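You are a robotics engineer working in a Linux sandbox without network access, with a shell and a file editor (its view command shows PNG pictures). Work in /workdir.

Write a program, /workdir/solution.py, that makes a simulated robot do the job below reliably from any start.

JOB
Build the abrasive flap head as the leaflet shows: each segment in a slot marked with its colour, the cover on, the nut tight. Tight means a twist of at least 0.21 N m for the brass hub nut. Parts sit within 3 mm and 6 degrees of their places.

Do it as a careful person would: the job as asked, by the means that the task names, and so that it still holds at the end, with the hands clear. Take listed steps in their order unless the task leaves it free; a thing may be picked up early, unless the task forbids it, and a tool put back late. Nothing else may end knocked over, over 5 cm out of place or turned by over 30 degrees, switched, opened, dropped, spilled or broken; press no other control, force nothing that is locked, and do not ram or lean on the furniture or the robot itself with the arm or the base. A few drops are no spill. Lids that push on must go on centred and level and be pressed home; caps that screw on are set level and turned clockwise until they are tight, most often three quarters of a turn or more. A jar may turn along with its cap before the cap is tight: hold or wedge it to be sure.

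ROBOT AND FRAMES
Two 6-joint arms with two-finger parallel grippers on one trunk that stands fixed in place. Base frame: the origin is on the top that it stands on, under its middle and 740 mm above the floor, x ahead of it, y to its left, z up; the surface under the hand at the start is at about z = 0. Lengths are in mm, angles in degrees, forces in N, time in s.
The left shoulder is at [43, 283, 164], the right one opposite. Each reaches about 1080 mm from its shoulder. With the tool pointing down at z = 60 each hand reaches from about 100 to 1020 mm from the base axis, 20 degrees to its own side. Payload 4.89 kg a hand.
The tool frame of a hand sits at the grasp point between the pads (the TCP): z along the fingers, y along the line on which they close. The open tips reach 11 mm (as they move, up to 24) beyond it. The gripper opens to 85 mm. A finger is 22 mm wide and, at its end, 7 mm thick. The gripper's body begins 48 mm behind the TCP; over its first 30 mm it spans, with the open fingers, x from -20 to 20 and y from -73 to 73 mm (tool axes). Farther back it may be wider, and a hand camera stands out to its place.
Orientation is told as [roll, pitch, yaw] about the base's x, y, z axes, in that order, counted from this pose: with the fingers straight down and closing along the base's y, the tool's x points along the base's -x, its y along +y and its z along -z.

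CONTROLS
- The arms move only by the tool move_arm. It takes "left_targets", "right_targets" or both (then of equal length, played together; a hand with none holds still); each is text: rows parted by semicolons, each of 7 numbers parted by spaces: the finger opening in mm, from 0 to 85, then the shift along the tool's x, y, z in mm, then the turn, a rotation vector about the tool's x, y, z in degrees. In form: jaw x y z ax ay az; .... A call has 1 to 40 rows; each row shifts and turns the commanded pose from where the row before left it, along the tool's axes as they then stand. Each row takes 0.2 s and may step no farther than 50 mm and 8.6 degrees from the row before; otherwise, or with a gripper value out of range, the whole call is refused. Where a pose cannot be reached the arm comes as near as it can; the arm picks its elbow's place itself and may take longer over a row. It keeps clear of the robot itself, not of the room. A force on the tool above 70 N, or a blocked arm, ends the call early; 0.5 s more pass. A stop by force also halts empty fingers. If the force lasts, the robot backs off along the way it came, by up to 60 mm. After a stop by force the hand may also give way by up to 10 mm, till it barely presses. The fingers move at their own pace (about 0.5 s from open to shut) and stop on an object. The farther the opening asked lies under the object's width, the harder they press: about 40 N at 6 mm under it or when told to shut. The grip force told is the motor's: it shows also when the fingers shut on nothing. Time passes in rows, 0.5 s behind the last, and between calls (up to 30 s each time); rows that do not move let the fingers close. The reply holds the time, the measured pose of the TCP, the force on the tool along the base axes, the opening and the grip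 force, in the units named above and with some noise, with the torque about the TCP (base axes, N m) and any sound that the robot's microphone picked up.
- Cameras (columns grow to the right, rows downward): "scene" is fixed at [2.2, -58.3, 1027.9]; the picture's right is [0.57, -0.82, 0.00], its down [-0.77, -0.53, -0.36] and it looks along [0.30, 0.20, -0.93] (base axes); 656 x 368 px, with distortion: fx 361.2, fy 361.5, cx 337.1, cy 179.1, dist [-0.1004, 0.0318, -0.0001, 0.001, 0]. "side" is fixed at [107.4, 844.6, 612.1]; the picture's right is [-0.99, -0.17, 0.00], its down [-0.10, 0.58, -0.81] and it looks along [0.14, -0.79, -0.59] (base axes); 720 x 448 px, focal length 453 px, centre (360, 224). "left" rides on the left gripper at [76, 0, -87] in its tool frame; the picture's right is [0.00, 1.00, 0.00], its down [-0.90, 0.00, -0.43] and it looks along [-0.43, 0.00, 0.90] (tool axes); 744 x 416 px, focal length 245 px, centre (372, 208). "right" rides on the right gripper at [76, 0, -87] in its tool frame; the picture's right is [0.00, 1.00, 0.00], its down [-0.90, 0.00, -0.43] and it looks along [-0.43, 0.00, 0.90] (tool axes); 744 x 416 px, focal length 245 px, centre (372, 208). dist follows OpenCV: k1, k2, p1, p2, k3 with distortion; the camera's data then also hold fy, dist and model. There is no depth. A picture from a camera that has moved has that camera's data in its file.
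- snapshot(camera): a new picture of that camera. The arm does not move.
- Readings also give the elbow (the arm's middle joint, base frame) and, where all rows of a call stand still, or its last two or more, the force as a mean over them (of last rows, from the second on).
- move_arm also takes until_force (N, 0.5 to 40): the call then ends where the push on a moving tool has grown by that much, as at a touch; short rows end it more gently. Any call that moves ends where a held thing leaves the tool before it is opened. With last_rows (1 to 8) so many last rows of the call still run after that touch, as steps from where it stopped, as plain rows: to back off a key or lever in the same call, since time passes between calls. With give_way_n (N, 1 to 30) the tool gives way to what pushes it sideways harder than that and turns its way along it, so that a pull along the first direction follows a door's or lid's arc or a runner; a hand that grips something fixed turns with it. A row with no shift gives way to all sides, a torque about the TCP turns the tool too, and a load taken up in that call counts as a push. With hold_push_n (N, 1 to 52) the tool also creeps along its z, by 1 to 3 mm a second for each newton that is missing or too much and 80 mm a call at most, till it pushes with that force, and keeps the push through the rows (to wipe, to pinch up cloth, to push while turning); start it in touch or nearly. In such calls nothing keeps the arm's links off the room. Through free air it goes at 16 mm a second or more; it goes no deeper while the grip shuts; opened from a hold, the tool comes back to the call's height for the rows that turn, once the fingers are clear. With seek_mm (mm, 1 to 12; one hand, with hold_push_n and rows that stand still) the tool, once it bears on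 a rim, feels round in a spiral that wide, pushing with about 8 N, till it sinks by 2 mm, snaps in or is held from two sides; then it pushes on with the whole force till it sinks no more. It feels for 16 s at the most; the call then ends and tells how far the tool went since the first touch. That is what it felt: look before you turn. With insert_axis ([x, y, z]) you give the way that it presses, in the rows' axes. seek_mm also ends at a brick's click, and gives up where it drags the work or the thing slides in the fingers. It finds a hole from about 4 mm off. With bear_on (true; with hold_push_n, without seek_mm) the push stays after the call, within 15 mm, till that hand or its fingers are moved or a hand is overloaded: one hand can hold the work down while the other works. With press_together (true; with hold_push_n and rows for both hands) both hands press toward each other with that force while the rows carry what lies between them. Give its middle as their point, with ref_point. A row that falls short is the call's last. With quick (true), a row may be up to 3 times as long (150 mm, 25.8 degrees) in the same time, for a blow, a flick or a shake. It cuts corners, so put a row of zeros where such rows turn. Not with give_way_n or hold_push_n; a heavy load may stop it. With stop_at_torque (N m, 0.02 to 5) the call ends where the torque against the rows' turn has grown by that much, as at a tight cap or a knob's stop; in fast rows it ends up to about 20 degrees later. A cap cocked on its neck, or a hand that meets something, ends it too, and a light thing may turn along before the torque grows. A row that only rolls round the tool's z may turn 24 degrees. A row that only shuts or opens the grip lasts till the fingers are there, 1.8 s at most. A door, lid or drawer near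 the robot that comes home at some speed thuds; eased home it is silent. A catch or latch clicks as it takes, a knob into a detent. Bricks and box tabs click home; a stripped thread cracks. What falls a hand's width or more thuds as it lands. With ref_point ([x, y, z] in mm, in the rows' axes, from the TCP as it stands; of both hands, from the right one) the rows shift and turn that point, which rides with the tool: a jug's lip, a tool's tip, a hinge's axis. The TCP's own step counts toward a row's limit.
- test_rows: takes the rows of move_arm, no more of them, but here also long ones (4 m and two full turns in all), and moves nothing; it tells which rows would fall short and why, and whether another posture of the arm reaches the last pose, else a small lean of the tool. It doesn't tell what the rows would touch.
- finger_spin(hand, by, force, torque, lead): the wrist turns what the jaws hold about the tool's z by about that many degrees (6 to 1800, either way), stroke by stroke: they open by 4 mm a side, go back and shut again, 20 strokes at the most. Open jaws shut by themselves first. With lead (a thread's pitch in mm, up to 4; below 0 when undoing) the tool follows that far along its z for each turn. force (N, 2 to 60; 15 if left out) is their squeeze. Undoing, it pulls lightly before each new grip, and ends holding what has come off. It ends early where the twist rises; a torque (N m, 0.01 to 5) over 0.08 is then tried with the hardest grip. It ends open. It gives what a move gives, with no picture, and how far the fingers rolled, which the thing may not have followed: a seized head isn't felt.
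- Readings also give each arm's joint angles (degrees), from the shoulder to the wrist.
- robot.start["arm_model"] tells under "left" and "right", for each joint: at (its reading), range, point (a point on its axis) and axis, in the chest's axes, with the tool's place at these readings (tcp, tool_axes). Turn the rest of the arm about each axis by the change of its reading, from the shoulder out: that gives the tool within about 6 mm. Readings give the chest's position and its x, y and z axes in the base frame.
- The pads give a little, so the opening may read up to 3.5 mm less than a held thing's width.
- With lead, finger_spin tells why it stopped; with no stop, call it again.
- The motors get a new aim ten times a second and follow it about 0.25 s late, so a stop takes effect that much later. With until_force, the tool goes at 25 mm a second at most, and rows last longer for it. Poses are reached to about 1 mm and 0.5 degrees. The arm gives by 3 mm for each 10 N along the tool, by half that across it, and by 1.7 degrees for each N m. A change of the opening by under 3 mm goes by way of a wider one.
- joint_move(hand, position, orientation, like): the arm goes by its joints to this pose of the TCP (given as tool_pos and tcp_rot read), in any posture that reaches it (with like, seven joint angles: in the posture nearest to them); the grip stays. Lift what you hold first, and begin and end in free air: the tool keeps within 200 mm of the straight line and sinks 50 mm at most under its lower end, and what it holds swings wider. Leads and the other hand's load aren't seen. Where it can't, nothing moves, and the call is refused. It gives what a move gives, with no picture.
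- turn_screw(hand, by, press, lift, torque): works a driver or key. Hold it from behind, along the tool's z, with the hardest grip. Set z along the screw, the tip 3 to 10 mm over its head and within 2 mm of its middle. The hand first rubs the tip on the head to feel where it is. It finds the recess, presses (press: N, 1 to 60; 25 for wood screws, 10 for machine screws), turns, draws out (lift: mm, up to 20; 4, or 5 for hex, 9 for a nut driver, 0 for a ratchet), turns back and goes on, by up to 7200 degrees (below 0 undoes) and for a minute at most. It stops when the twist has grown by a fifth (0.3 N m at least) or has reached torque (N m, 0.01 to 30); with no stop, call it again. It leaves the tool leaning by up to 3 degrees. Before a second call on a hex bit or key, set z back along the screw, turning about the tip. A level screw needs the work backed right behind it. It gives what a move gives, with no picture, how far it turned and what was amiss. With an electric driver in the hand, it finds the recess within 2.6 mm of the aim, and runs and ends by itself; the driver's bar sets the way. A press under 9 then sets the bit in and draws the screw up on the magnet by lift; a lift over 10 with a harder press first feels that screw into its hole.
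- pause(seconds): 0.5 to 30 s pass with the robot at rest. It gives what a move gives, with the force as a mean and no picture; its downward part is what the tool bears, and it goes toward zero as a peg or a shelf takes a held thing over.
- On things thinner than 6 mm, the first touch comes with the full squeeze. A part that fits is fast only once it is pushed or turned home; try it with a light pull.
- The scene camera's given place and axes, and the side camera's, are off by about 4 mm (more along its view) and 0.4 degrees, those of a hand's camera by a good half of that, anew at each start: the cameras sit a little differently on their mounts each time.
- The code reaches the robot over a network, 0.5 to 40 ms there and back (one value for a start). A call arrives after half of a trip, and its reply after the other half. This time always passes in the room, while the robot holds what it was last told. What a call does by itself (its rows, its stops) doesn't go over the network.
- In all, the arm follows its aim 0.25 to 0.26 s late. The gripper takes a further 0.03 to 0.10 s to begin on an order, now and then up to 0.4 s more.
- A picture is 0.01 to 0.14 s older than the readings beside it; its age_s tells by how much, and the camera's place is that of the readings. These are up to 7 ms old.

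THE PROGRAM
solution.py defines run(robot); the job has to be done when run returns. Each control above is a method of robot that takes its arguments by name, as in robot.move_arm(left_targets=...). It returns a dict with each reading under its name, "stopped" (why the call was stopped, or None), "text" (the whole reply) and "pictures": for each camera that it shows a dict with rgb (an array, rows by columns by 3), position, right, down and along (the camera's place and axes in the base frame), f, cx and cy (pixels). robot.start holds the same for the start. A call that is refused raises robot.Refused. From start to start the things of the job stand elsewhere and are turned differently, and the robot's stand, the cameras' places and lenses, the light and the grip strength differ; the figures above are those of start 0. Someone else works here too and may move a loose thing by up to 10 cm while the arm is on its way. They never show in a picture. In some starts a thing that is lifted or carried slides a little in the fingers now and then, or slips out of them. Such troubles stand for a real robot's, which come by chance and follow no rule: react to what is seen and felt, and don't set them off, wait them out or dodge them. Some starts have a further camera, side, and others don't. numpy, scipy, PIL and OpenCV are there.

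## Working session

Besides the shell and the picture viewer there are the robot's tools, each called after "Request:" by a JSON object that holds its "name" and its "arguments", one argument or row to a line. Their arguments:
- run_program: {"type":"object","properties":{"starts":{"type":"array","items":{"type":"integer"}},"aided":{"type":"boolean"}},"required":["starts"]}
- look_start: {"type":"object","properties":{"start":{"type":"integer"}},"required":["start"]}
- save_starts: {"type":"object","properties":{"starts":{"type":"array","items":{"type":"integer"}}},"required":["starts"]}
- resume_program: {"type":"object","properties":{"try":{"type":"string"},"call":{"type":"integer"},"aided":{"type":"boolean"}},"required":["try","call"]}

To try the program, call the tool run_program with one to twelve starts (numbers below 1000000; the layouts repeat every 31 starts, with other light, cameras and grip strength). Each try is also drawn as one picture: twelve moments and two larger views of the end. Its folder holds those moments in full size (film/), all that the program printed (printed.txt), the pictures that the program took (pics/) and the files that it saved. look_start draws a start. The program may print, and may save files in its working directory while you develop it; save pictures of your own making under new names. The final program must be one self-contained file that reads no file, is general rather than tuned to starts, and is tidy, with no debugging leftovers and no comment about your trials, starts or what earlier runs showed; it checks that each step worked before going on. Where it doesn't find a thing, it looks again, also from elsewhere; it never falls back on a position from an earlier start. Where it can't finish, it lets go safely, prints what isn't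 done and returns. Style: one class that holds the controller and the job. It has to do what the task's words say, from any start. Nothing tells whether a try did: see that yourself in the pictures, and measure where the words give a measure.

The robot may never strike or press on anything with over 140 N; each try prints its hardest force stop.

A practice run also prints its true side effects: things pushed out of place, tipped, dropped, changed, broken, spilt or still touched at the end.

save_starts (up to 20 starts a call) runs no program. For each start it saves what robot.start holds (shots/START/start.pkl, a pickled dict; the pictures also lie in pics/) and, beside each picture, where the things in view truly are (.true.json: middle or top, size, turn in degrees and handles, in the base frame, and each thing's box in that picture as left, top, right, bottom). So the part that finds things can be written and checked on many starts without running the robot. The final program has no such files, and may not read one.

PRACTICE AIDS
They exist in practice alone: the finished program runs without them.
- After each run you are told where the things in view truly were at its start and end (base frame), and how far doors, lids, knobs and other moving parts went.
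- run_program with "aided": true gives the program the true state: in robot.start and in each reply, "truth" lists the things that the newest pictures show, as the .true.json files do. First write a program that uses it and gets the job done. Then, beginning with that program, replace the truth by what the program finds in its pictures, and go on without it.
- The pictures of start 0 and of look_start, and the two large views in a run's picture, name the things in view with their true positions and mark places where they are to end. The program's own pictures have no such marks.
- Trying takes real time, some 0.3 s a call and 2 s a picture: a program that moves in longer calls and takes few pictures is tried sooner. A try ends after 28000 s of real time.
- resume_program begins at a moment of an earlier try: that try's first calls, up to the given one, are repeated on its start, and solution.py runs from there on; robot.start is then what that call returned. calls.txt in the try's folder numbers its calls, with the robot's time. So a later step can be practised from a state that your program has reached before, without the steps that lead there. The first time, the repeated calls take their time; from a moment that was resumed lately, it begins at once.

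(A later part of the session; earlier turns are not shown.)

```bash
cd /workdir; mkdir -p dev; cat > dev/base0.py <<'E'
import numpy as np, pickle, time, os
from scipy.spatial.transform import Rotation as Rot
R0=np.diag([-1.,1,-1])
def rpy(r): return Rot.from_euler('xyz',r,degrees=True).as_matrix()@R0
def torpy(R): return Rot.from_matrix(R@R0.T).as_euler('xyz',degrees=True)
class B:
    def __init__(s,robot):
        s.r=robot; s.last=robot.start; s.jaw={'left':85,'right':85}; s.log=[]
    def pose(s,h): return np.array(s.last[h+'_tool_pos']),rpy(s.last[h+'_tcp_rot'])
    def rows(s,h,wps,step=45,ang=8,jaw=None):
        p,R=s.pose(h); out=[]
        if jaw is not None: s.jaw[h]=jaw
        for (q,Q) in wps:
            q=np.array(q,float)
            rv=Rot.from_matrix(R.T@Q).as_rotvec(degrees=True)
            n=max(1,int(np.ceil(np.linalg.norm(q-p)/step)),int(np.ceil(np.linalg.norm(rv)/ang)))
            for i in range(n):
                d=R.T@(q-p)/n
                out.append([s.jaw[h],*d,*(rv/n)])
                R=R@Rot.from_rotvec(rv/n,degrees=True).as_matrix()
            p=q
        return out
    def send(s,h,rows,**k):
        for i in range(0,len(rows),40):
            t=';'.join(' '.join('%.3f'%v for v in r) for r in rows[i:i+40])
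            s.last=s.r.move_arm(**{h+'_targets':t},**k)
            if s.last['stopped']: print('STOP',s.last['stopped']); break
        return s.last
    def go(s,h,p,R,step=45,ang=8,jaw=None,**k):
        if len(np.shape(R))==1: R=rpy(R)
        r=s.send(h,s.rows(h,[(p,R)],step,ang,jaw),**k)
        print('go',h,np.round(p,1),np.round(torpy(R),1),'->',r[h+'_tool_pos'],r[h+'_tcp_rot'],'F',r[h+'_ft_force'],'w',r[h+'_grip_width'],'t',r['t'],list(r['pictures']))
        return r
    def snap(s,c,name):
        r=s.r.snapshot(camera=c); s.last={**s.last,**r}
        s.log.append((name,c,r))
        return r
    def look(s,h,target,dist,yaw,elev,name):
        # camera looks at target, heading yaw, elevation elev below horizontal
        R=rpy([0,-(64.5-elev),yaw])
        al=R@np.array([-.43,0,.9026])
        p=np.array(target)-al*dist-R@np.array([76,0,-87.])
        s.go(h,p,R); return s.snap(h,name)
    def save(s): pickle.dump(s.log,open('log.pkl','wb'))
E
cat dev/base0.py > solution.py; cat >> solution.py <<'E'
def run(robot):
    b=B(robot); print(os.getcwd()); print([x for x in dir(robot) if not x.startswith('_')])
    h='left'
    r=b.go(h,[400,160,340],[0,0,0]); print(r['text']); print(r.keys())
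    r=b.look(h,[569,-20,133],250,0,35,'leaf1'); print(r['text']); print(r.keys())
    b.look(h,[569,-215,133],250,0,35,'leaf2')
    b.go(h,[300,48,250],[0,0,0])
    b.look(h,[257,48,40],260,0,90,'hubtop')
    b.look(h,[257,48,40],190,0,90,'hubtop2')
    b.look(h,[257,48,40],200,0,64.5,'hub3')
    b.look(h,[257,48,40],200,-90,64.5,'hub4')
    b.look(h,[257,48,40],210,-90,40,'hub5')
    b.go(h,[300,200,200],[0,0,-90])
    b.look(h,[342,262,9],170,-90,64.5,'nut')
    b.look(h,[342,262,9],170,-90,40,'nut2')
    b.go(h,[400,213,200],[0,0,-25])
    b.look(h,[432,213,20],170,-25,64.5,'seg')
    b.look(h,[432,213,20],170,-25,40,'seg2')
    b.look(h,[432,213,20],190,-25,90,'seg3')
    b.snap('scene','s');b.snap('side','s')
    b.save()
E
```

```text
(no output)
```

Request:
{"name": "run_program", "arguments": {
  "starts": [5],
  "aided": true
}}

```text
start 5: the program ran to its end; ended at 26 s after 30 calls; force stops 0; side effects: none; picture: runs/003_start5/film.png
truly, at the start (base frame, mm): slotted hub middle [257.0, 48.0, 40.0], turned -99.0 degrees; coarse abrasive segment middle [251.0, 153.0, 20.0], turned -18.0 degrees; medium abrasive segment middle [130.0, -120.0, 20.0], turned 11.0 degrees; fine abrasive segment middle [432.0, 213.0, 20.0], turned -115.0 degrees; coarse abrasive segment middle [298.0, -85.0, 20.0], turned -50.0 degrees; medium abrasive segment middle [167.0, 33.0, 20.0], turned 84.0 degrees; fine abrasive segment middle [402.0, -46.0, 20.0], turned 139.0 degrees; coarse abrasive segment middle [316.0, 404.0, 20.0], turned 154.0 degrees; medium abrasive segment middle [166.0, -281.0, 20.0], turned -32.0 degrees; fine abrasive segment middle [328.0, -299.0, 20.0], turned -155.0 degrees; hub cover middle [402.0, -209.0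, 8.0], turned 168.0 degrees; brass hub nut middle [342.0, 262.0, 9.0], turned -131.0 degrees; flap head leaflet middle [569.0, -119.0, 133.0], turned -93.0 degrees
truly, at the end (base frame, mm): slotted hub middle [257.0, 48.0, 40.0], turned -99.0 degrees; coarse abrasive segment middle [251.0, 153.0, 20.0], turned -18.0 degrees; medium abrasive segment middle [130.0, -120.0, 20.0], turned 11.0 degrees; fine abrasive segment middle [432.0, 213.0, 20.0], turned -115.0 degrees; coarse abrasive segment middle [298.0, -85.0, 20.0], turned -50.0 degrees; medium abrasive segment middle [167.0, 33.0, 20.0], turned 84.0 degrees; fine abrasive segment middle [402.0, -46.0, 20.0], turned 139.0 degrees; coarse abrasive segment middle [316.0, 404.0, 20.0], turned 154.0 degrees; medium abrasive segment middle [166.0, -281.0, 20.0], turned -32.0 degrees; fine abrasive segment middle [328.0, -299.0, 20.0], turned -155.0 degrees; hub cover middle [402.0, -209.0, 8.0], turned 168.0 degrees; brass hub nut middle [342.0, 262.0, 9.0], turned -131.0 degrees; ribbed block middle [215.0, 271.0, 10.0], turned -89.0 degrees; flap head leaflet middle [569.0, -119.0, 133.0], turned -93.0 degrees
 the tool's z of: [190.0, -150.0]
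chest position: [0.1, 0.0, 164.0]
chest axes: [[1.0, 0.0001, 0.0], [-0.0001, 1.0, 0.0], [0.0, 0.0, 1.0]]
dict_keys(['stopped', 'text', 't', 'left_tool_pos', 'left_tcp_rot', 'left_ft_force', 'left_wrist_torque', 'left_grip_width', 'left_gripper_force', 'left_joint angles', 'left_elbow', 'right_tool_pos', 'right_tcp_rot', 'right_ft_force', 'right_wrist_torque', 'right_grip_width', 'right_gripper_force', 'right_joint angles', 'right_elbow', "left joints allow a turn about the tool's z of", 'chest position', 'chest axes', 'truth', 'pictures'])
go left [473.3 -20.  238.2] [  0.  -29.5   0. ] -> [471.8, -21.1, 237.5] [0.2, -29.1, -0.2] F [1.2, -0.8, 0.0] w 85.2 t 3.0 []
taken
dict_keys(['stopped', 'text', 'taken', 'truth', 'pictures'])
go left [ 473.3 -215.   238.2] [  0.  -29.5   0. ] -> [472.8, -215.9, 236.2] [-0.2, -29.5, 0.2] F [0.6, -0.3, 0.1] w 85.2 t 4.7 []
go left [300  48 250] [0. 0. 0.] -> [301.9, 46.9, 253.2] [-0.4, -0.4, -0.3] F [-0.8, -0.5, -1.2] w 85.2 t 6.9 []
go left [288.3  48.  188.7] [ 0.  25.5  0. ] -> [287.4, 51.0, 188.6] [0.3, 25.6, 0.1] F [0.1, 0.7, -0.2] w 85.2 t 8.2 []
go left [288.2  48.  118.7] [ 0.  25.5  0. ] -> [287.3, 49.8, 117.1] [0.5, 25.8, 0.2] F [-0.5, 0.6, 0.3] w 85.2 t 9.2 []
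go left [247.   48.  133.5] [0. 0. 0.] -> [248.0, 47.5, 134.2] [-0.7, -0.2, 0.2] F [0.7, 0.2, 0.2] w 85.2 t 10.5 []
go left [257.   58.  133.5] [  0.   0. -90.] -> [257.0, 57.2, 133.5] [0.0, 0.5, -90.2] F [0.2, -1.0, 0.3] w 85.2 t 13.5 []
go left [257.  103.5 127.4] [  0.  -24.5 -90. ] -> [258.1, 104.2, 127.2] [-0.2, -24.9, -89.9] F [-0.1, 0.0, 0.8] w 85.2 t 14.9 []
go left [300 200 200] [  0.   0. -90.] -> [297.3, 199.4, 202.2] [0.1, 0.0, -89.9] F [-0.2, 0.1, -0.8] w 85.2 t 16.2 []
go left [342.  259.1  75.4] [  0.   0. -90.] -> [343.1, 258.4, 73.8] [-0.2, 0.3, -89.9] F [0.6, -0.5, 0.4] w 85.2 t 17.6 []
go left [342.  286.9  70.7] [  0.  -24.5 -90. ] -> [342.5, 287.9, 71.3] [0.5, -24.9, -90.2] F [0.0, 0.5, 0.5] w 85.2 t 18.9 []
go left [400 213 200] [  0.   0. -25.] -> [399.5, 212.9, 199.4] [0.5, 0.2, -25.2] F [0.1, -0.6, 0.1] w 85.2 t 21.3 []
go left [434.6 211.8  86.4] [  0.   0. -25.] -> [434.7, 212.1, 87.4] [-0.3, 0.6, -24.8] F [-0.5, 1.1, -0.6] w 85.2 t 22.4 []
go left [409.4 223.5  81.7] [ -0.  -24.5 -25. ] -> [408.7, 222.6, 80.4] [-0.1, -25.0, -25.0] F [-0.5, 0.4, -0.5] w 85.2 t 23.8 []
go left [460.3 199.8  98.7] [  0.   25.5 -25. ] -> [460.4, 199.3, 97.6] [0.0, 25.6, -25.0] F [-0.2, -0.9, 0.8] w 85.2 t 25.7 []
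```

```bash
cd /workdir; ls -R runs/003_start5 | head -90; head -60 runs/003_start5/printed.txt; head -c 1200 runs/003_start5/calls.txt
```

```text
runs/003_start5:
calls.txt
film
film.png
log.pkl
pics
printed.txt
solution.py

runs/003_start5/film:
00_0s.png
01_7s.png
02_7s.png
03_14s.png
04_14s.png
05_19s.png
06_19s.png
07_26s.png
08_26s.png
09_26s.png
10_26s.png
11_26s.png

runs/003_start5/pics:
000_left.json
000_left.png
000_right.json
000_right.png
000_scene.json
000_scene.png
000_side.json
000_side.png
003_left.json
003_left.png
005_left.json
005_left.png
009_left.json
009_left.png
011_left.json
011_left.png
013_left.json
013_left.png
016_left.json
016_left.png
018_left.json
018_left.png
021_left.json
021_left.png
024_left.json
024_left.png
027_left.json
027_left.png
029_left.json
029_left.png
032_left.json
032_left.png
033_scene.json
033_scene.png
034_side.json
034_side.png
/workdir/runs/003_start5
['Refused', 'start']
go left [400 160 340] [0. 0. 0.] -> [400.1, 159.8, 340.1] [0.0, -0.2, 0.1] F [-0.2, -0.2, -0.1] w 85.2 t 1.4 []
t: 1.4
left_tool_pos: [400.1, 159.8, 340.1]
left_tcp_rot: [0.0, -0.2, 0.1]
left_ft_force: [-0.2, -0.2, -0.1]
left_wrist_torque: [0.02, 0.0, -0.02]
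left_grip_width: 85.2
left_gripper_force: 0.0
left_joint angles: [19.2, -11.7, 0.0, 101.4, 89.9, 90.1, 19.3]
left_elbow: [-23.2, 442.2, 579.6]
right_tool_pos: [674.4, -353.6, 297.5]
right_tcp_rot: [-0.2, -0.1, 0.1]
right_ft_force: [0.2, 0.1, -0.9]
right_wrist_torque: [0.01, 0.0, -0.01]
right_grip_width: 84.9
right_gripper_force: 0.1
right_joint angles: [-6.3, 15.4, 0.0, 79.7, 95.1, 90.2, -6.4]
right_elbow: [174.8, -426.1, 574.7]
left joints allow a turn about the tool's z of: [190.0, -150.0]
chest position: [0.1, 0.0, 164.0]
chest axes: [[1.0, 0.0001, 0.0], [-0.0001, 1.0, 0.0], [0.0, 0.0, 1.0]]
dict_keys(['stopped', 'text', 't', 'left_tool_pos', 'left_tcp_rot', 'left_ft_force', 'left_wrist_torque', 'left_grip_width', 'left_gripper_force', 'left_joint angles', 'left_elbow', 'right_tool_pos', 'right_tcp_rot', 'right_ft_force', 'right_wrist_torque', 'right_grip_width', 'right_gripper_force', 'right_joint angles', 'right_elbow', "left joints allow a turn about the tool's z of", 'chest position', 'chest axes', 'truth', 'pictures'])
go left [473.3 -20.  238.2] [  0.  -29.5   0. ] -> [471.8, -21.1, 237.5] [0.2, -29.1, -0.2] F [1.2, -0.8, 0.0] w 85.2 t 3.0 []
taken
dict_keys(['stopped', 'text', 'taken', 'truth', 'pictures'])
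go left [ 473.3 -215.   238.2] [  0.  -29.5   0. ] -> [472.8, -215.9, 236.2] [-0.2, -29.5, 0.2] F [0.6, -0.3, 0.1] w 85.2 t 4.7 []
go left [300  48 250] [0. 0. 0.] -> [301.9, 46.9, 253.2] [-0.4, -0.4, -0.3] F [-0.8, -0.5, -1.2] w 85.2 t 6.9 []
go left [288.3  48.  188.7] [ 0.  25.5  0. ] -> [287.4, 51.0, 188.6] [0.3, 25.6, 0.1] F [0.1, 0.7, -0.2] w 85.2 t 8.2 []
go left [288.2  48.  118.7] [ 0.  25.5  0. ] -> [287.3, 49.8, 117.1] [0.5, 25.8, 0.2] F [-0.5, 0.6, 0.3] w 85.2 t 9.2 []
go left [247.   48.  133.5] [0. 0. 0.] -> [248.0, 47.5, 134.2] [-0.7, -0.2, 0.2] F [0.7, 0.2, 0.2] w 85.2 t 10.5 []
go left [257.   58.  133.5] [  0.   0. -90.] -> [257.0, 57.2, 133.5] [0.0, 0.5, -90.2] F [0.2, -1.0, 0.3] w 85.2 t 13.5 []
go left [257.  103.5 127.4] [  0.  -24.5 -90. ] -> [258.1, 104.2, 127.2] [-0.2, -24.9, -89.9] F [-0.1, 0.0, 0.8] w 85.2 t 14.9 []
go left [300 200 200] [  0.   0. -90.] -> [297.3, 199.4, 202.2] [0.1, 0.0, -89.9] F [-0.2, 0.1, -0.8] w 85.2 t 16.2 []
go left [342.  259.1  75.4] [  0.   0. -90.] -> [343.1, 258.4, 73.8] [-0.2, 0.3, -89.9] F [0.6, -0.5, 0.4] w 85.2 t 17.6 []
go left [342.  286.9  70.7] [  0.  -24.5 -90. ] -> [342.5, 287.9, 71.3] [0.5, -24.9, -90.2] F [0.0, 0.5, 0.5] w 85.2 t 18.9 []
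go left [400 213 200] [  0.   0. -25.] -> [399.5, 212.9, 199.4] [0.5, 0.2, -25.2] F [0.1, -0.6, 0.1] w 85.2 t 21.3 []
go left [434.6 211.8  86.4] [  0.   0. -25.] -> [434.7, 212.1, 87.4] [-0.3, 0.6, -24.8] F [-0.5, 1.1, -0.6] w 85.2 t 22.4 []
go left [409.4 223.5  81.7] [ -0.  -24.5 -25. ] -> [408.7, 222.6, 80.4] [-0.1, -25.0, -25.0] F [-0.5, 0.4, -0.5] w 85.2 t 23.8 []
go left [460.3 199.8  98.7] [  0.   25.5 -25. ] -> [460.4, 199.3, 97.6] [0.0, 25.6, -25.0] F [-0.2, -0.9, 0.8] w 85.2 t 25.7 []
1 1.4 s move_arm
2 3.0 s move_arm
3 3.0 s snapshot
4 4.7 s move_arm
5 4.8 s snapshot
6 6.9 s move_arm
7 8.2 s move_arm
8 8.2 s snapshot
9 9.2 s move_arm
10 9.2 s snapshot
11 10.5 s move_arm
12 10.6 s snapshot
13 13.5 s move_arm
14 13.5 s snapshot
15 14.9 s move_arm
16 14.9 s snapshot
17 16.2 s move_arm
18 17.6 s move_arm
19 17.6 s snapshot
20 18.9 s move_arm
21 18.9 s snapshot
22 21.3 s move_arm
23 22.4 s move_arm
24 22.4 s snapshot
25 23.8 s move_arm
26 23.8 s snapshot
27 25.7 s move_arm
28 25.7 s snapshot
29 25.8 s snapshot
30 25.8 s snapshot
```

```bash
cd /workdir; cat > mont.py <<'E'
import cv2,sys,numpy as np
# mont.py out cols scale [crop x0,y0,x1,y1|-] [rot] files...
out,cols,sc,crop,rot=sys.argv[1:6]; cols=int(cols); sc=float(sc)
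ims=[]
for f in sys.argv[6:]:
    i=cv2.imread(f)
    if crop!='-':
        a=[int(x) for x in crop.split(',')]; i=i[a[1]:a[3],a[0]:a[2]]
    if rot=='r': i=i[::-1,::-1].copy()
    i=cv2.resize(i,None,fx=sc,fy=sc,interpolation=cv2.INTER_CUBIC if sc>1 else cv2.INTER_AREA)
    cv2.putText(i,f.split('/')[-1][:-4],(3,14),0,0.5,(0,255,255),1)
    ims.append(i)
H=max(i.shape[0] for i in ims);W=max(i.shape[1] for i in ims)
ims=[cv2.copyMakeBorder(i,0,H-i.shape[0],0,W-i.shape[1],0) for i in ims]
while len(ims)%cols: ims.append(ims[0]*0)
cv2.imwrite(out,np.vstack([np.hstack(ims[k:k+cols]) for k in range(0,len(ims),cols)]))
E
P=runs/003_start5/pics; python3 mont.py v/a.png 1 2 - r $P/003_left.png $P/005_left.png; python3 mont.py v/b.png 2 3.5 262,110,482,300 r $P/{011,013,016,018}_left.png;  python3 mont.py v/c.png 3 4 302,140,442,280 r $P/{021,024,027,029,032}_left.png
```

```text
(no output)
```

View /workdir/v/a.png

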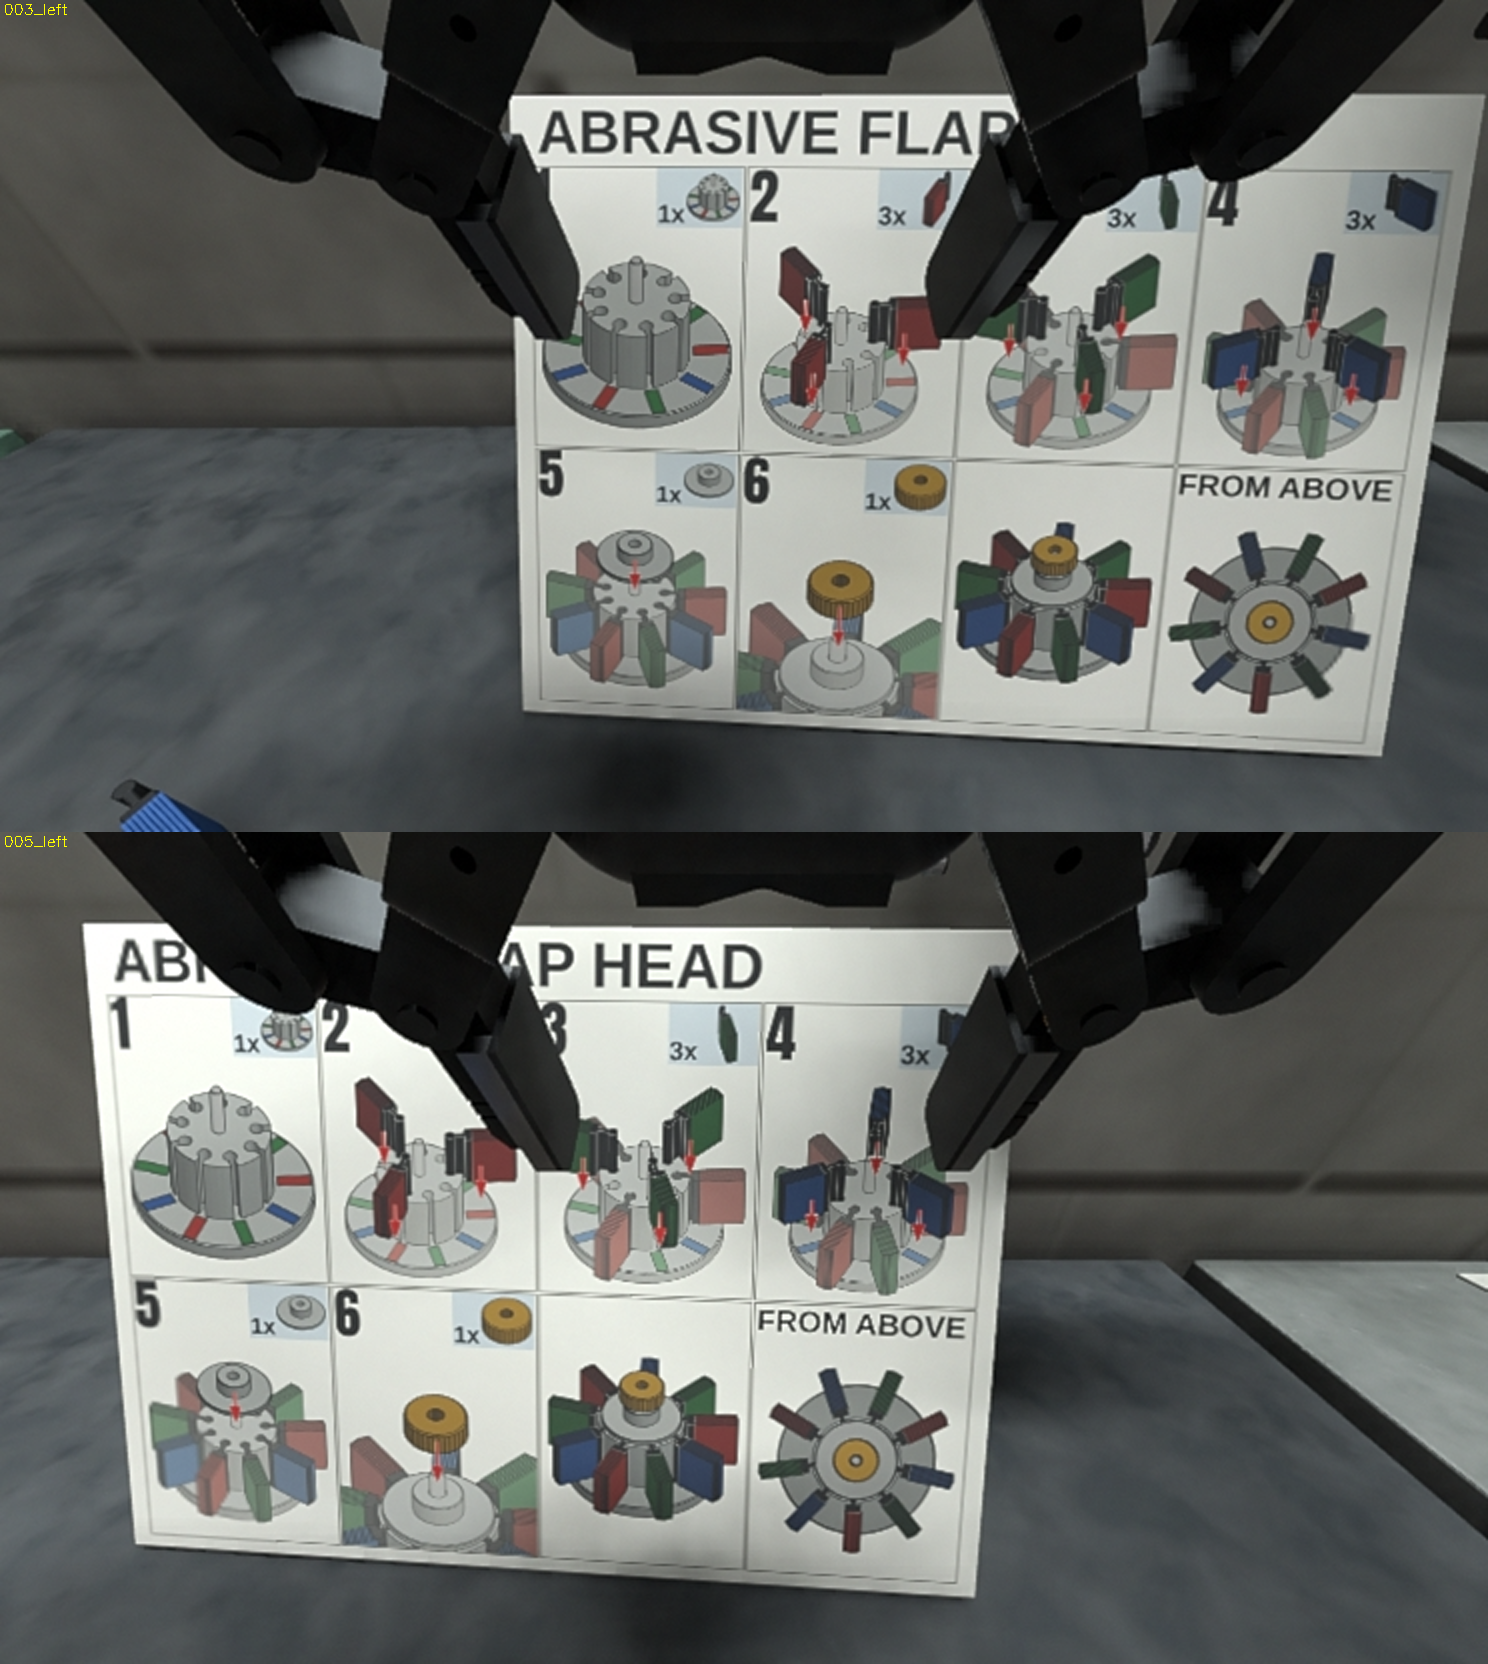

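View /workdir/v/b.png

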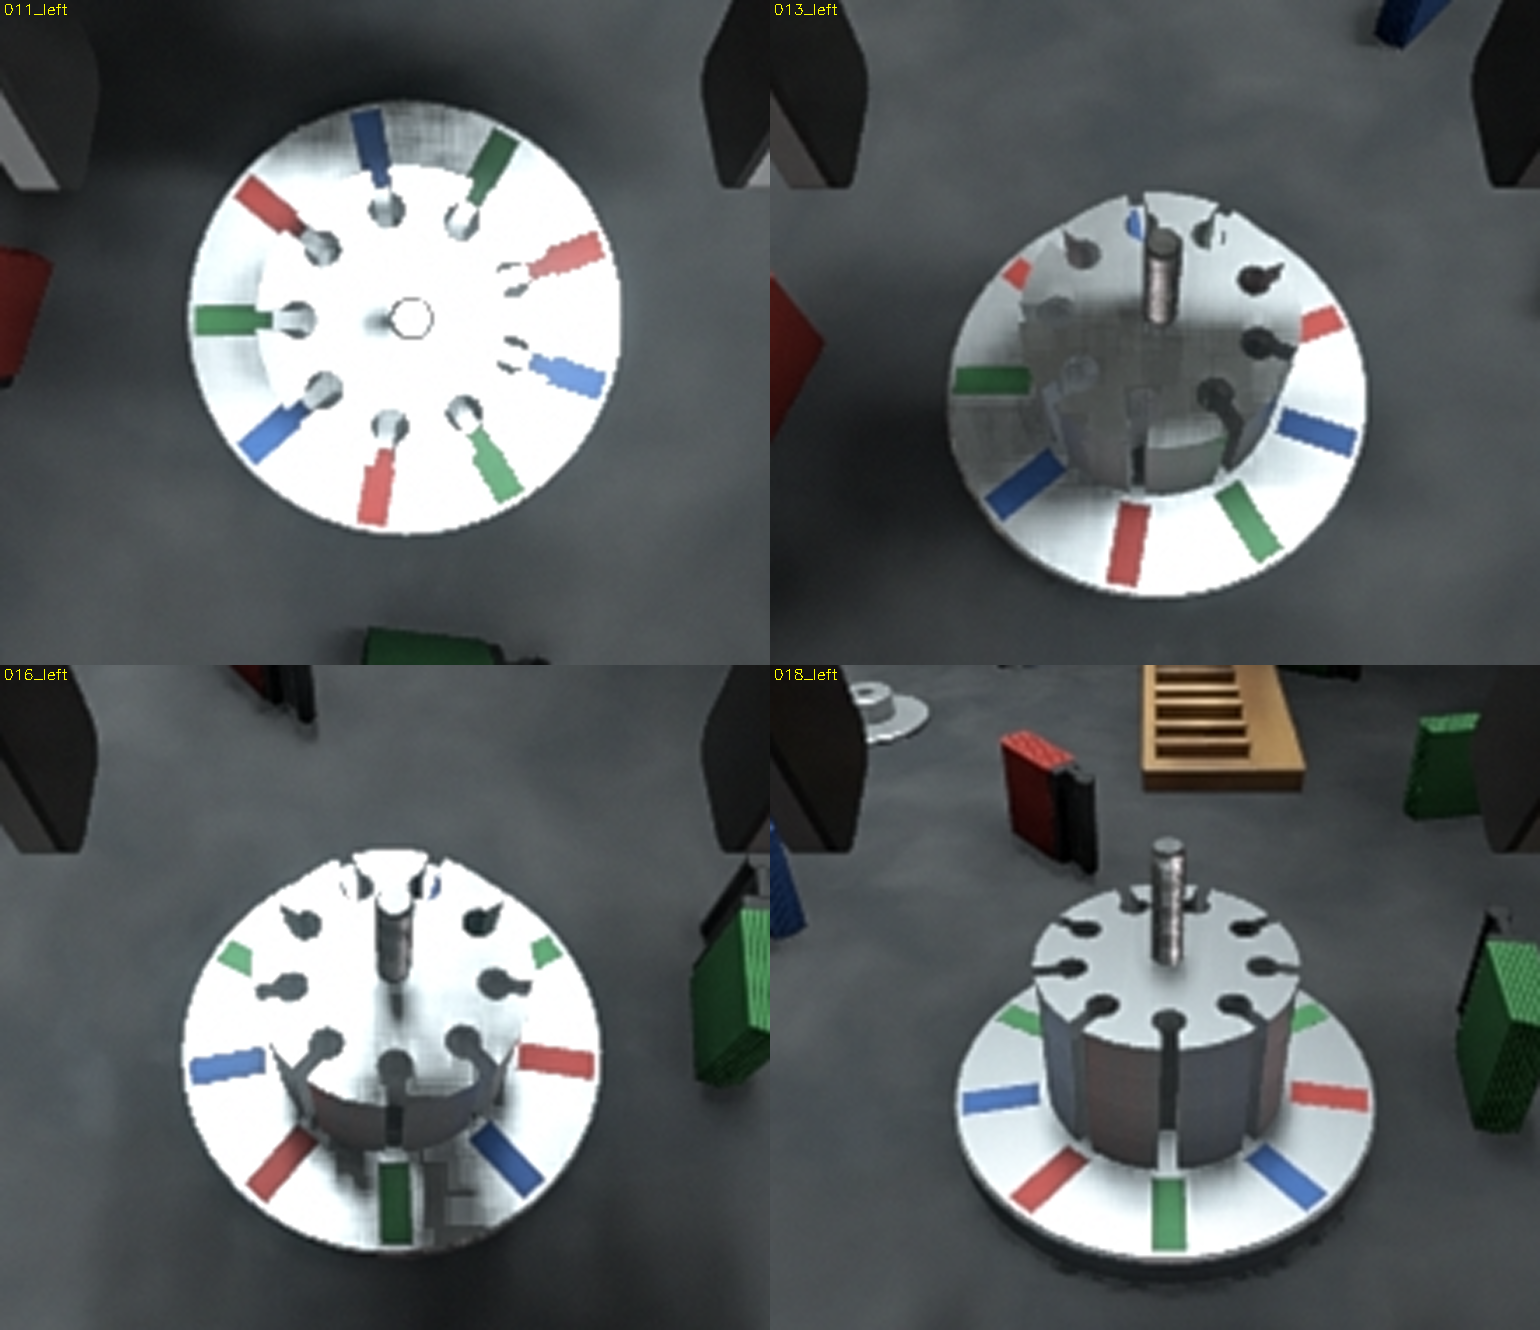

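View /workdir/v/c.png

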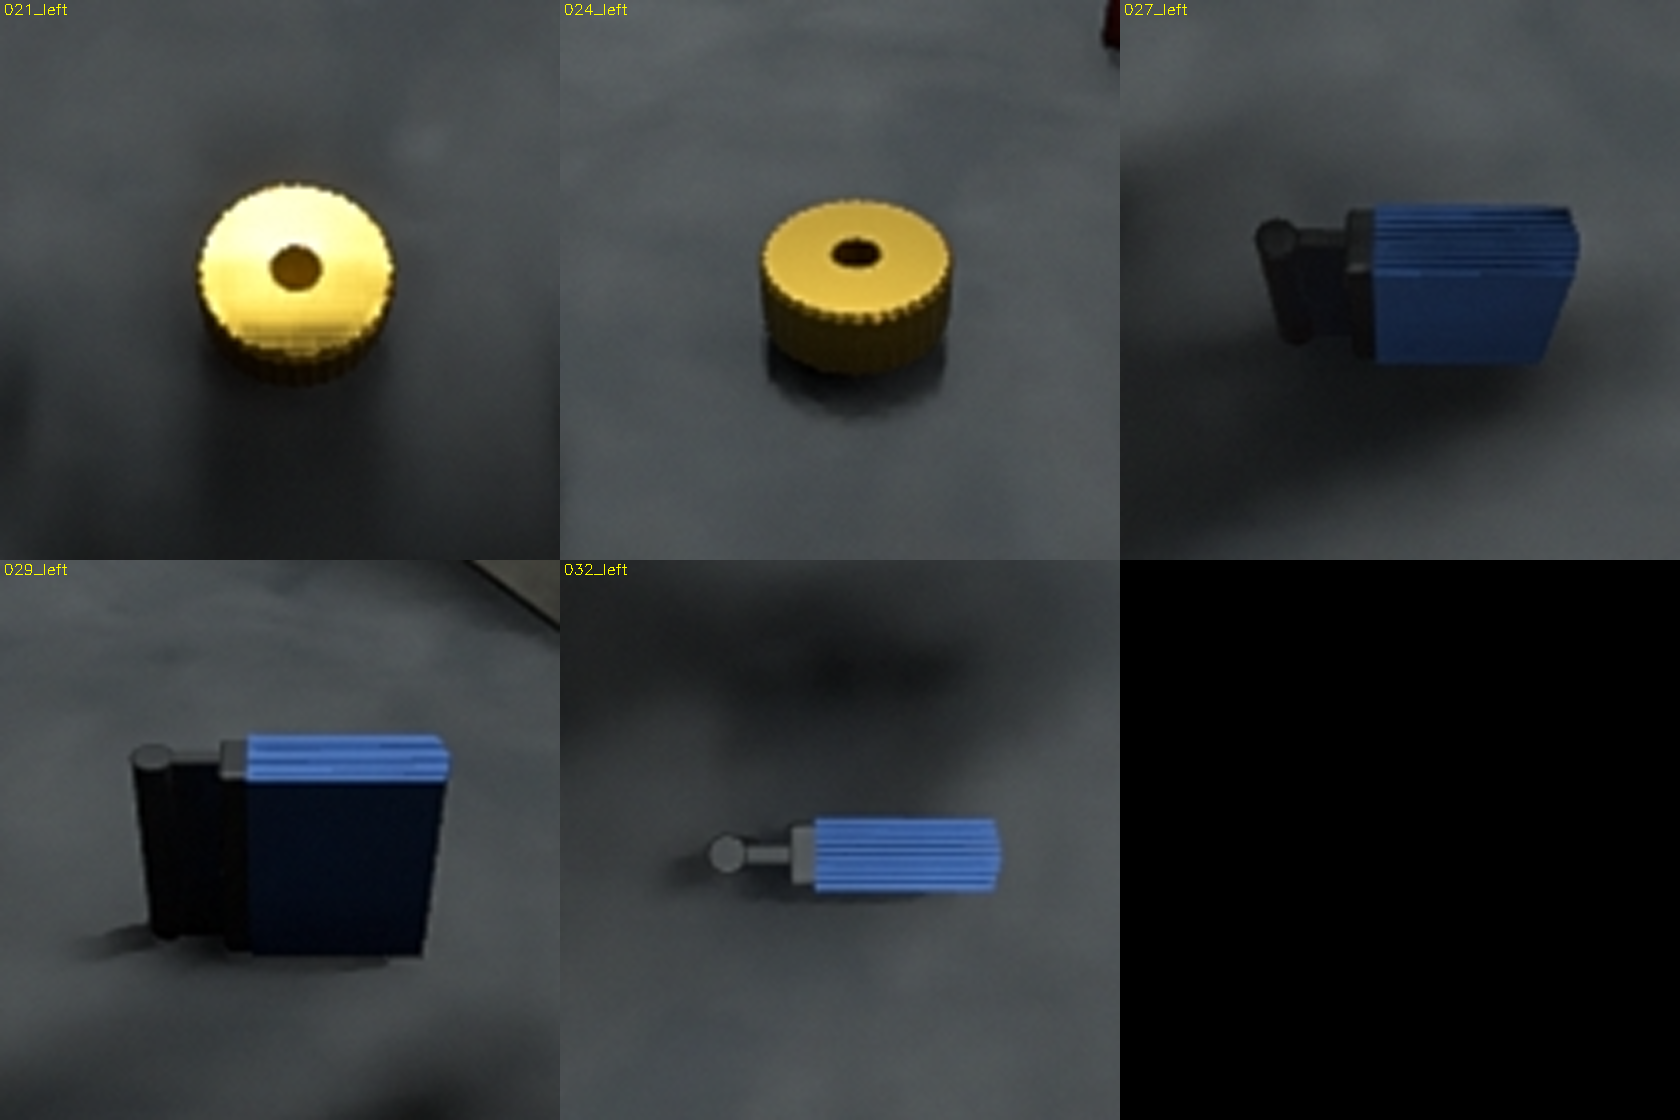

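```bash
cd /workdir; cat > dev/chk.py <<'E'
import pickle,os,json,glob,numpy as np,cv2
exec(open('dev/base0.py').read())
np.set_printoptions(precision=2,suppress=True,linewidth=200)
ims=[]
for s in sorted(int(x) for x in os.listdir('shots')):
    d=pickle.load(open(f'shots/{s}/start.pkl','rb'))
    o=[s]
    for h in('left','right'):
        p=np.array(d[h+'_tool_pos']);R=rpy(d[h+'_tcp_rot']);c=d['pictures'][h]
        o+=[d['arm_model'][h]['point'][0],R.T@(c['position']-p),R.T@c['along'],c['f'],c['rgb'].shape[:2],'dist' in c]
    if s<14: print(*o,d['pictures']['scene']['f'],d['left_tcp_rot'])
    t=[t for t in json.load(open(f'shots/{s}/pics/000_scene.true.json'))['things'] if 'leaflet' in t['name']][0]
    b=t['box'];im=d['pictures']['scene']['rgb'][max(0,b[1]):b[3],max(0,b[0]):b[2],::-1]
    ims.append(cv2.resize(im,(240,180),interpolation=cv2.INTER_CUBIC))
ims=ims[:30]
cv2.imwrite('v/a.png',np.vstack([np.hstack(ims[i:i+6]) for i in range(0,30,6)]))
E
python3 dev/chk.py
```

```text
0 [60.0, 420.0, 0.0] [ 74.2   0.1 -87.8] [-0.43  0.    0.9 ] 244.7 (416, 744) False [60.0, -420.0, 0.0] [ 76.2  -1.  -87.6] [-0.43  0.    0.9 ] 244.7 (416, 744) False 361.2 [0.0, 0.0, 0.0]
1 [60.0, 420.0, 0.0] [ 75.    1.3 -87.7] [-0.43 -0.    0.9 ] 244.7 (416, 744) False [60.0, -420.0, 0.0] [ 75.2  -1.  -87.3] [-0.43 -0.    0.9 ] 244.7 (416, 744) False 435.1 [0.0, 0.0, 0.0]
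2 [60.0, 420.0, 0.0] [ 76.9   1.  -87.3] [-0.43 -0.    0.9 ] 244.7 (416, 744) False [60.0, -420.0, 0.0] [ 74.8   0.2 -87.4] [-0.43  0.    0.9 ] 244.7 (416, 744) False 297.0 [0.0, 0.0, 0.0]
3 [60.0, 420.0, 0.0] [ 76.2   -1.47 -87.7 ] [-0.43  0.    0.9 ] 244.7 (416, 744) False [60.0, -420.0, 0.0] [ 76.8   0.9 -87.7] [-0.43  0.    0.9 ] 244.7 (416, 744) False 361.8 [0.0, 0.0, 0.1]
4 [60.0, 420.0, 0.0] [ 75.8    1.53 -87.6 ] [-0.43  0.    0.9 ] 244.7 (416, 744) False [60.0, -420.0, 0.0] [ 74.9  -0.5 -87.4] [-0.43  0.    0.9 ] 244.7 (416, 744) False 304.8 [0.0, 0.0, 0.1]
5 [60.0, 420.0, 0.0] [ 77.     0.33 -87.5 ] [-0.43 -0.    0.9 ] 244.7 (416, 744) False [60.0, -420.0, 0.0] [ 74.85   0.73 -87.33] [-0.43 -0.    0.9 ] 244.7 (416, 744) False 341.2 [0.0, 0.0, 0.1]
6 [60.0, 420.0, 0.0] [ 74.4  -0.1 -87.6] [-0.43  0.    0.9 ] 244.7 (416, 744) False [60.0, -420.0, 0.0] [ 76.2  -0.9 -87.5] [-0.43  0.    0.9 ] 244.7 (416, 744) False 415.8 [0.0, 0.0, 0.0]
7 [60.0, 420.0, 0.0] [ 76.7   -0.97 -87.6 ] [-0.43 -0.    0.9 ] 244.7 (416, 744) False [60.0, -420.0, 0.0] [ 76.    0.8 -87.3] [-0.43  0.    0.9 ] 244.7 (416, 744) False 327.2 [0.0, 0.0, 0.1]
8 [60.0, 420.0, 0.0] [ 73.9   0.5 -87.6] [-0.43  0.    0.9 ] 244.7 (416, 744) False [60.0, -420.0, 0.0] [ 76.1  -1.1 -87.7] [-0.43  0.    0.9 ] 244.7 (416, 744) False 366.0 [0.0, 0.0, 0.0]
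9 [60.0, 420.0, 0.0] [ 77.5   0.1 -87.6] [-0.43 -0.    0.9 ] 244.7 (416, 744) False [60.0, -420.0, 0.0] [ 75.3   0.9 -88. ] [-0.43 -0.    0.9 ] 244.7 (416, 744) False 328.2 [0.0, 0.0, 0.0]
10 [60.0, 420.0, 0.0] [ 74.8  -0.9 -87.5] [-0.43  0.    0.9 ] 244.7 (416, 744) False [60.0, -420.0, 0.0] [ 76.7  -0.2 -87.7] [-0.43  0.    0.9 ] 244.7 (416, 744) False 257.9 [0.0, 0.0, 0.0]
12 [60.0, 420.0, 0.0] [ 74.4   0.3 -87.5] [-0.43  0.    0.9 ] 244.7 (416, 744) False [60.0, -420.0, 0.0] [ 76.2   -0.77 -87.5 ] [-0.43 -0.    0.9 ] 244.7 (416, 744) False 415.3 [0.0, 0.0, 0.0]
13 [60.0, 420.0, 0.0] [ 74.4  -1.2 -87.7] [-0.43  0.    0.9 ] 244.7 (416, 744) False [60.0, -420.0, 0.0] [ 76.85  -0.42 -87.63] [-0.43 -0.    0.9 ] 244.7 (416, 744) False 381.1 [0.0, 0.0, 0.0]
```

View /workdir/v/a.png

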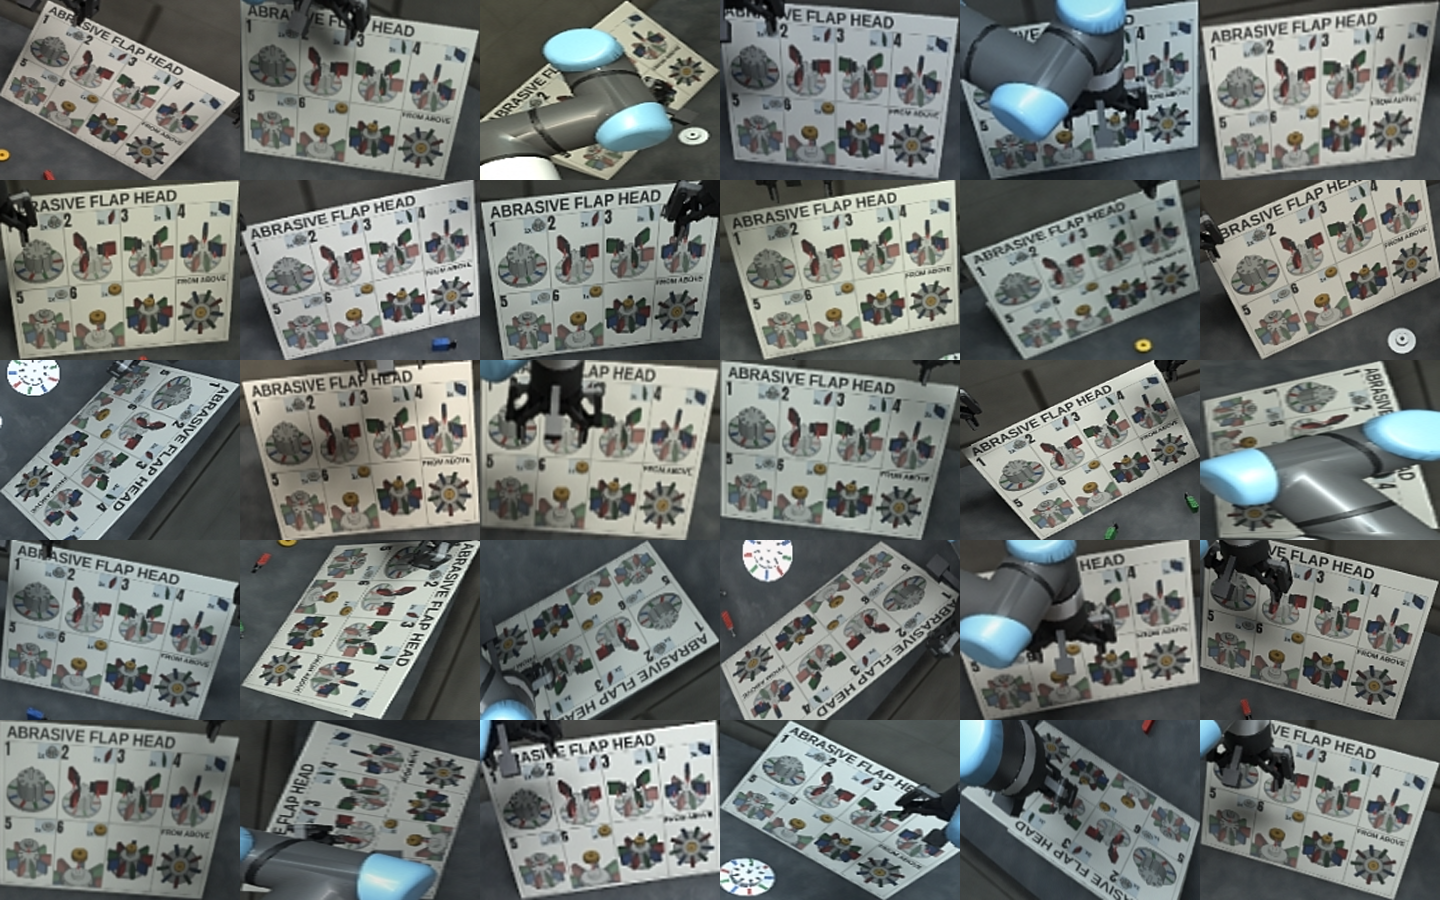

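```bash
cd /workdir; python3 - <<'E'
s=open('dev/base0.py').read()
s=s.replace("s.log=[]\n","s.log=[]\n        s.cmd={h:s.pose(h) for h in s.jaw}\n")
s=s.replace("p,R=s.pose(h); out=[]","p,R=s.cmd[h]; out=[]").replace("        return out\n","        s.cmd[h]=(p,R)\n        return out\n")
s=s.replace("s.log.append((name,c,r))","s.log.append((name,c,s.last))")
open('dev/base0.py','w').write(s)
E
cat dev/base0.py > solution.py; cat >> solution.py <<'E'
def run(robot):
    b=B(robot)
    h='right'
    b.go('left',[500,300,420],[0,0,0])
    b.go(h,[400,-200,330],[0,0,90])
    b.look(h,[480,300,500],450,90,0,'hand1')
    b.go('left',[500,300,420],[0,0,90]); b.snap(h,'hand2')
    b.go('left',[500,300,420],[0,0,90],jaw=0);b.go('left',[500,300,420],[0,0,90],jaw=0); b.snap(h,'hand3')
    b.go('left',[500,300,420],[0,0,-90],jaw=40); b.snap(h,'hand4')
    b.go('left',[450,750,420],[0,0,0],jaw=85)
    b.go(h,[330,-100,330],[0,0,90])
    b.go(h,[330,-100,300],[0,0,170])
    b.look(h,[0,0,150],380,165,25,'mast')
    b.look(h,[142,-102,8],170,165,40,'cover')
    b.go(h,[250,-100,200],[0,0,90])
    b.look(h,[142,-102,8],170,135,90,'cover2')
    b.go(h,[250,-100,200],[0,0,90])
    b.go(h,[260,300,200],[0,0,90])
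    b.snap(h,'ov')
    b.look(h,[186,410,6],170,90,64.5,'ly')
    b.go(h,[260,260,200],[0,0,90])
    b.look(h,[230,260,10],220,90,90,'block')
    b.go(h,[260,260,200],[0,0,0])
    b.look(h,[230,260,10],190,0,40,'block')
    b.snap('scene','s');b.snap('side','s')
    b.save()
E
```

```text
(no output)
```

Request:
{"name": "run_program", "arguments": {
  "starts": [0],
  "aided": true
}}

```text
start 0: the program ran to its end; ended at 45 s after 34 calls; force stops 0; side effects: none; picture: runs/004_start0/film.png
truly, at the start (base frame, mm): slotted hub middle [165.0, 49.0, 40.0], turned 140.0 degrees; coarse abrasive segment middle [298.0, 401.0, 20.0], turned 112.0 degrees; medium abrasive segment middle [296.0, 258.0, 20.0], turned -180.0 degrees; fine abrasive segment middle [179.0, 385.0, 6.0], turned -6.0 degrees; coarse abrasive segment middle [362.0, -49.0, 20.0], turned 160.0 degrees; medium abrasive segment middle [193.0, 440.0, 6.0], turned 128.0 degrees; fine abrasive segment middle [436.0, -177.0, 20.0], turned 105.0 degrees; coarse abrasive segment middle [331.0, 57.0, 20.0], turned 52.0 degrees; medium abrasive segment middle [134.0, -204.0, 20.0], turned 62.0 degrees; fine abrasive segment middle [317.0, -286.0, 20.0], turned 126.0 degrees; hub cover middle [142.0, -102.0, 8.0], turned -157.0 degrees; brass hub nut middle [338.0, 183.0, 9.0], turned 89.0 degrees; flap head leaflet middle [574.0, 83.0, 133.0], turned -94.0 degrees; ribbed block middle [230.0, -220.0, 10.0], turned -90.0 degrees
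truly, at the end (base frame, mm): slotted hub middle [165.0, 49.0, 40.0], turned 140.0 degrees; coarse abrasive segment middle [298.0, 401.0, 20.0], turned 112.0 degrees; medium abrasive segment middle [296.0, 258.0, 20.0], turned -180.0 degrees; fine abrasive segment middle [179.0, 385.0, 6.0], turned -6.0 degrees; coarse abrasive segment middle [362.0, -49.0, 20.0], turned 160.0 degrees; medium abrasive segment middle [193.0, 440.0, 6.0], turned 128.0 degrees; fine abrasive segment middle [436.0, -177.0, 20.0], turned 105.0 degrees; coarse abrasive segment middle [331.0, 57.0, 20.0], turned 52.0 degrees; medium abrasive segment middle [134.0, -204.0, 20.0], turned 62.0 degrees; fine abrasive segment middle [317.0, -286.0, 20.0], turned 126.0 degrees; hub cover middle [72.0, -97.0, 8.0], turned -164.0 degrees; brass hub nut middle [338.0, 183.0, 9.0], turned 89.0 degrees; ribbed block middle [220.0, 253.0, 10.0], turned -90.0 degrees; flap head leaflet middle [574.0, 83.0, 133.0], turned -94.0 degrees; ribbed block middle [230.0, -220.0, 10.0], turned -90.0 degrees
 0.] -> [497.6, 298.4, 423.0] [-0.2, -0.2, 0.0] F [-0.1, -1.2, -1.2] w 85.1 t 1.2 []
go right [ 400 -200  330] [ 0.  0. 90.] -> [399.0, -199.1, 330.9] [-0.3, 0.1, 90.3] F [-0.5, -0.6, 0.0] w 85.0 t 4.1 []
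go right [480.  -38.7 531.4] [  0.  -64.5  90. ] -> [479.4, -38.6, 530.9] [-0.4, -64.2, 90.6] F [0.8, 0.4, -0.1] w 85.0 t 6.5 []
go left [500 300 420] [ 0.  0. 90.] -> [500.1, 300.0, 420.3] [0.1, 0.0, 90.3] F [-0.4, 0.9, -0.5] w 85.1 t 9.4 []
go left [500 300 420] [ 0.  0. 90.] -> [500.1, 299.9, 420.2] [0.1, 0.0, 90.2] F [-0.5, 0.2, -0.3] w 0.0 t 10.8 []
go left [500 300 420] [ 0.  0. 90.] -> [500.1, 299.9, 420.2] [0.1, 0.0, 90.2] F [-0.3, 0.5, 0.3] w 0.0 t 11.6 []
go left [500 300 420] [  0.   0. -90.] -> [499.7, 299.6, 420.2] [-0.2, -0.1, -90.3] F [-1.1, 0.6, 0.1] w 40.0 t 16.8 []
go left [450 750 420] [0. 0. 0.] -> [452.1, 751.1, 419.8] [-0.2, 0.0, -0.1] F [0.5, 0.2, -0.5] w 84.6 t 19.9 []
go right [ 330 -100  330] [ 0.  0. 90.] -> [329.8, -100.1, 331.1] [-0.2, 0.0, 89.9] F [-0.1, -0.3, -0.2] w 85.0 t 22.2 []
go right [ 330 -100  300] [  0.   0. 170.] -> [329.9, -99.9, 299.6] [0.2, -0.1, 169.9] F [0.0, 0.0, 0.2] w 85.0 t 24.9 []
go right [222.4 -59.6 291.9] [  0.  -39.5 165. ] -> [220.1, -59.2, 292.1] [-0.2, -39.3, 165.2] F [-0.1, -0.5, 0.0] w 85.0 t 26.5 []
go right [ 166.1 -108.4   69.7] [  0.  -24.5 165. ] -> [166.7, -108.0, 71.5] [0.0, -24.8, 164.8] F [-0.8, 0.0, 0.0] w 85.0 t 28.3 []
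go right [ 250 -100  200] [ 0.  0. 90.] -> [250.0, -100.1, 199.9] [0.2, -0.1, 89.7] F [0.4, -0.3, -0.5] w 85.0 t 30.8 []
go right [119.9 -79.9  66.7] [  0.   25.5 135. ] -> [119.9, -79.5, 66.7] [0.0, 25.9, 135.1] F [0.0, 0.4, 0.9] w 85.0 t 32.8 []
go right [ 250 -100  200] [ 0.  0. 90.] -> [249.6, -100.7, 199.5] [-0.2, -0.1, 90.0] F [0.4, 0.1, 0.0] w 85.0 t 34.8 []
go right [260 300 200] [ 0.  0. 90.] -> [258.8, 244.3, 199.7] [0.0, 0.3, 90.0] F [0.4, -0.1, 0.4] w 85.0 t 36.9 []
go right [186.  412.9  72.4] [ 0.  0. 90.] -> [258.8, 244.2, 199.7] [0.0, 0.1, 90.0] F [1.0, 0.0, 0.1] w 85.0 t 37.7 []
go right [260 260 200] [ 0.  0. 90.] -> [333.6, 92.5, 327.3] [0.1, -0.2, 90.0] F [0.2, -0.9, -0.2] w 85.0 t 39.3 []
go right [230.  291.2 118.7] [-0.  25.5 90. ] -> [302.8, 123.9, 246.4] [-0.2, 25.7, 89.9] F [0.5, -0.2, 1.2] w 85.0 t 40.6 []
go right [260 260 200] [0. 0. 0.] -> [332.0, 91.8, 328.3] [0.2, 0.1, -0.1] F [0.2, -0.1, 0.5] w 85.0 t 43.6 []
go right [189.8 260.   84.5] [  0.  -24.5   0. ] -> [263.5, 93.3, 212.0] [0.1, -24.4, -0.4] F [-0.4, 0.4, 0.2] w 85.0 t 44.9 []
```

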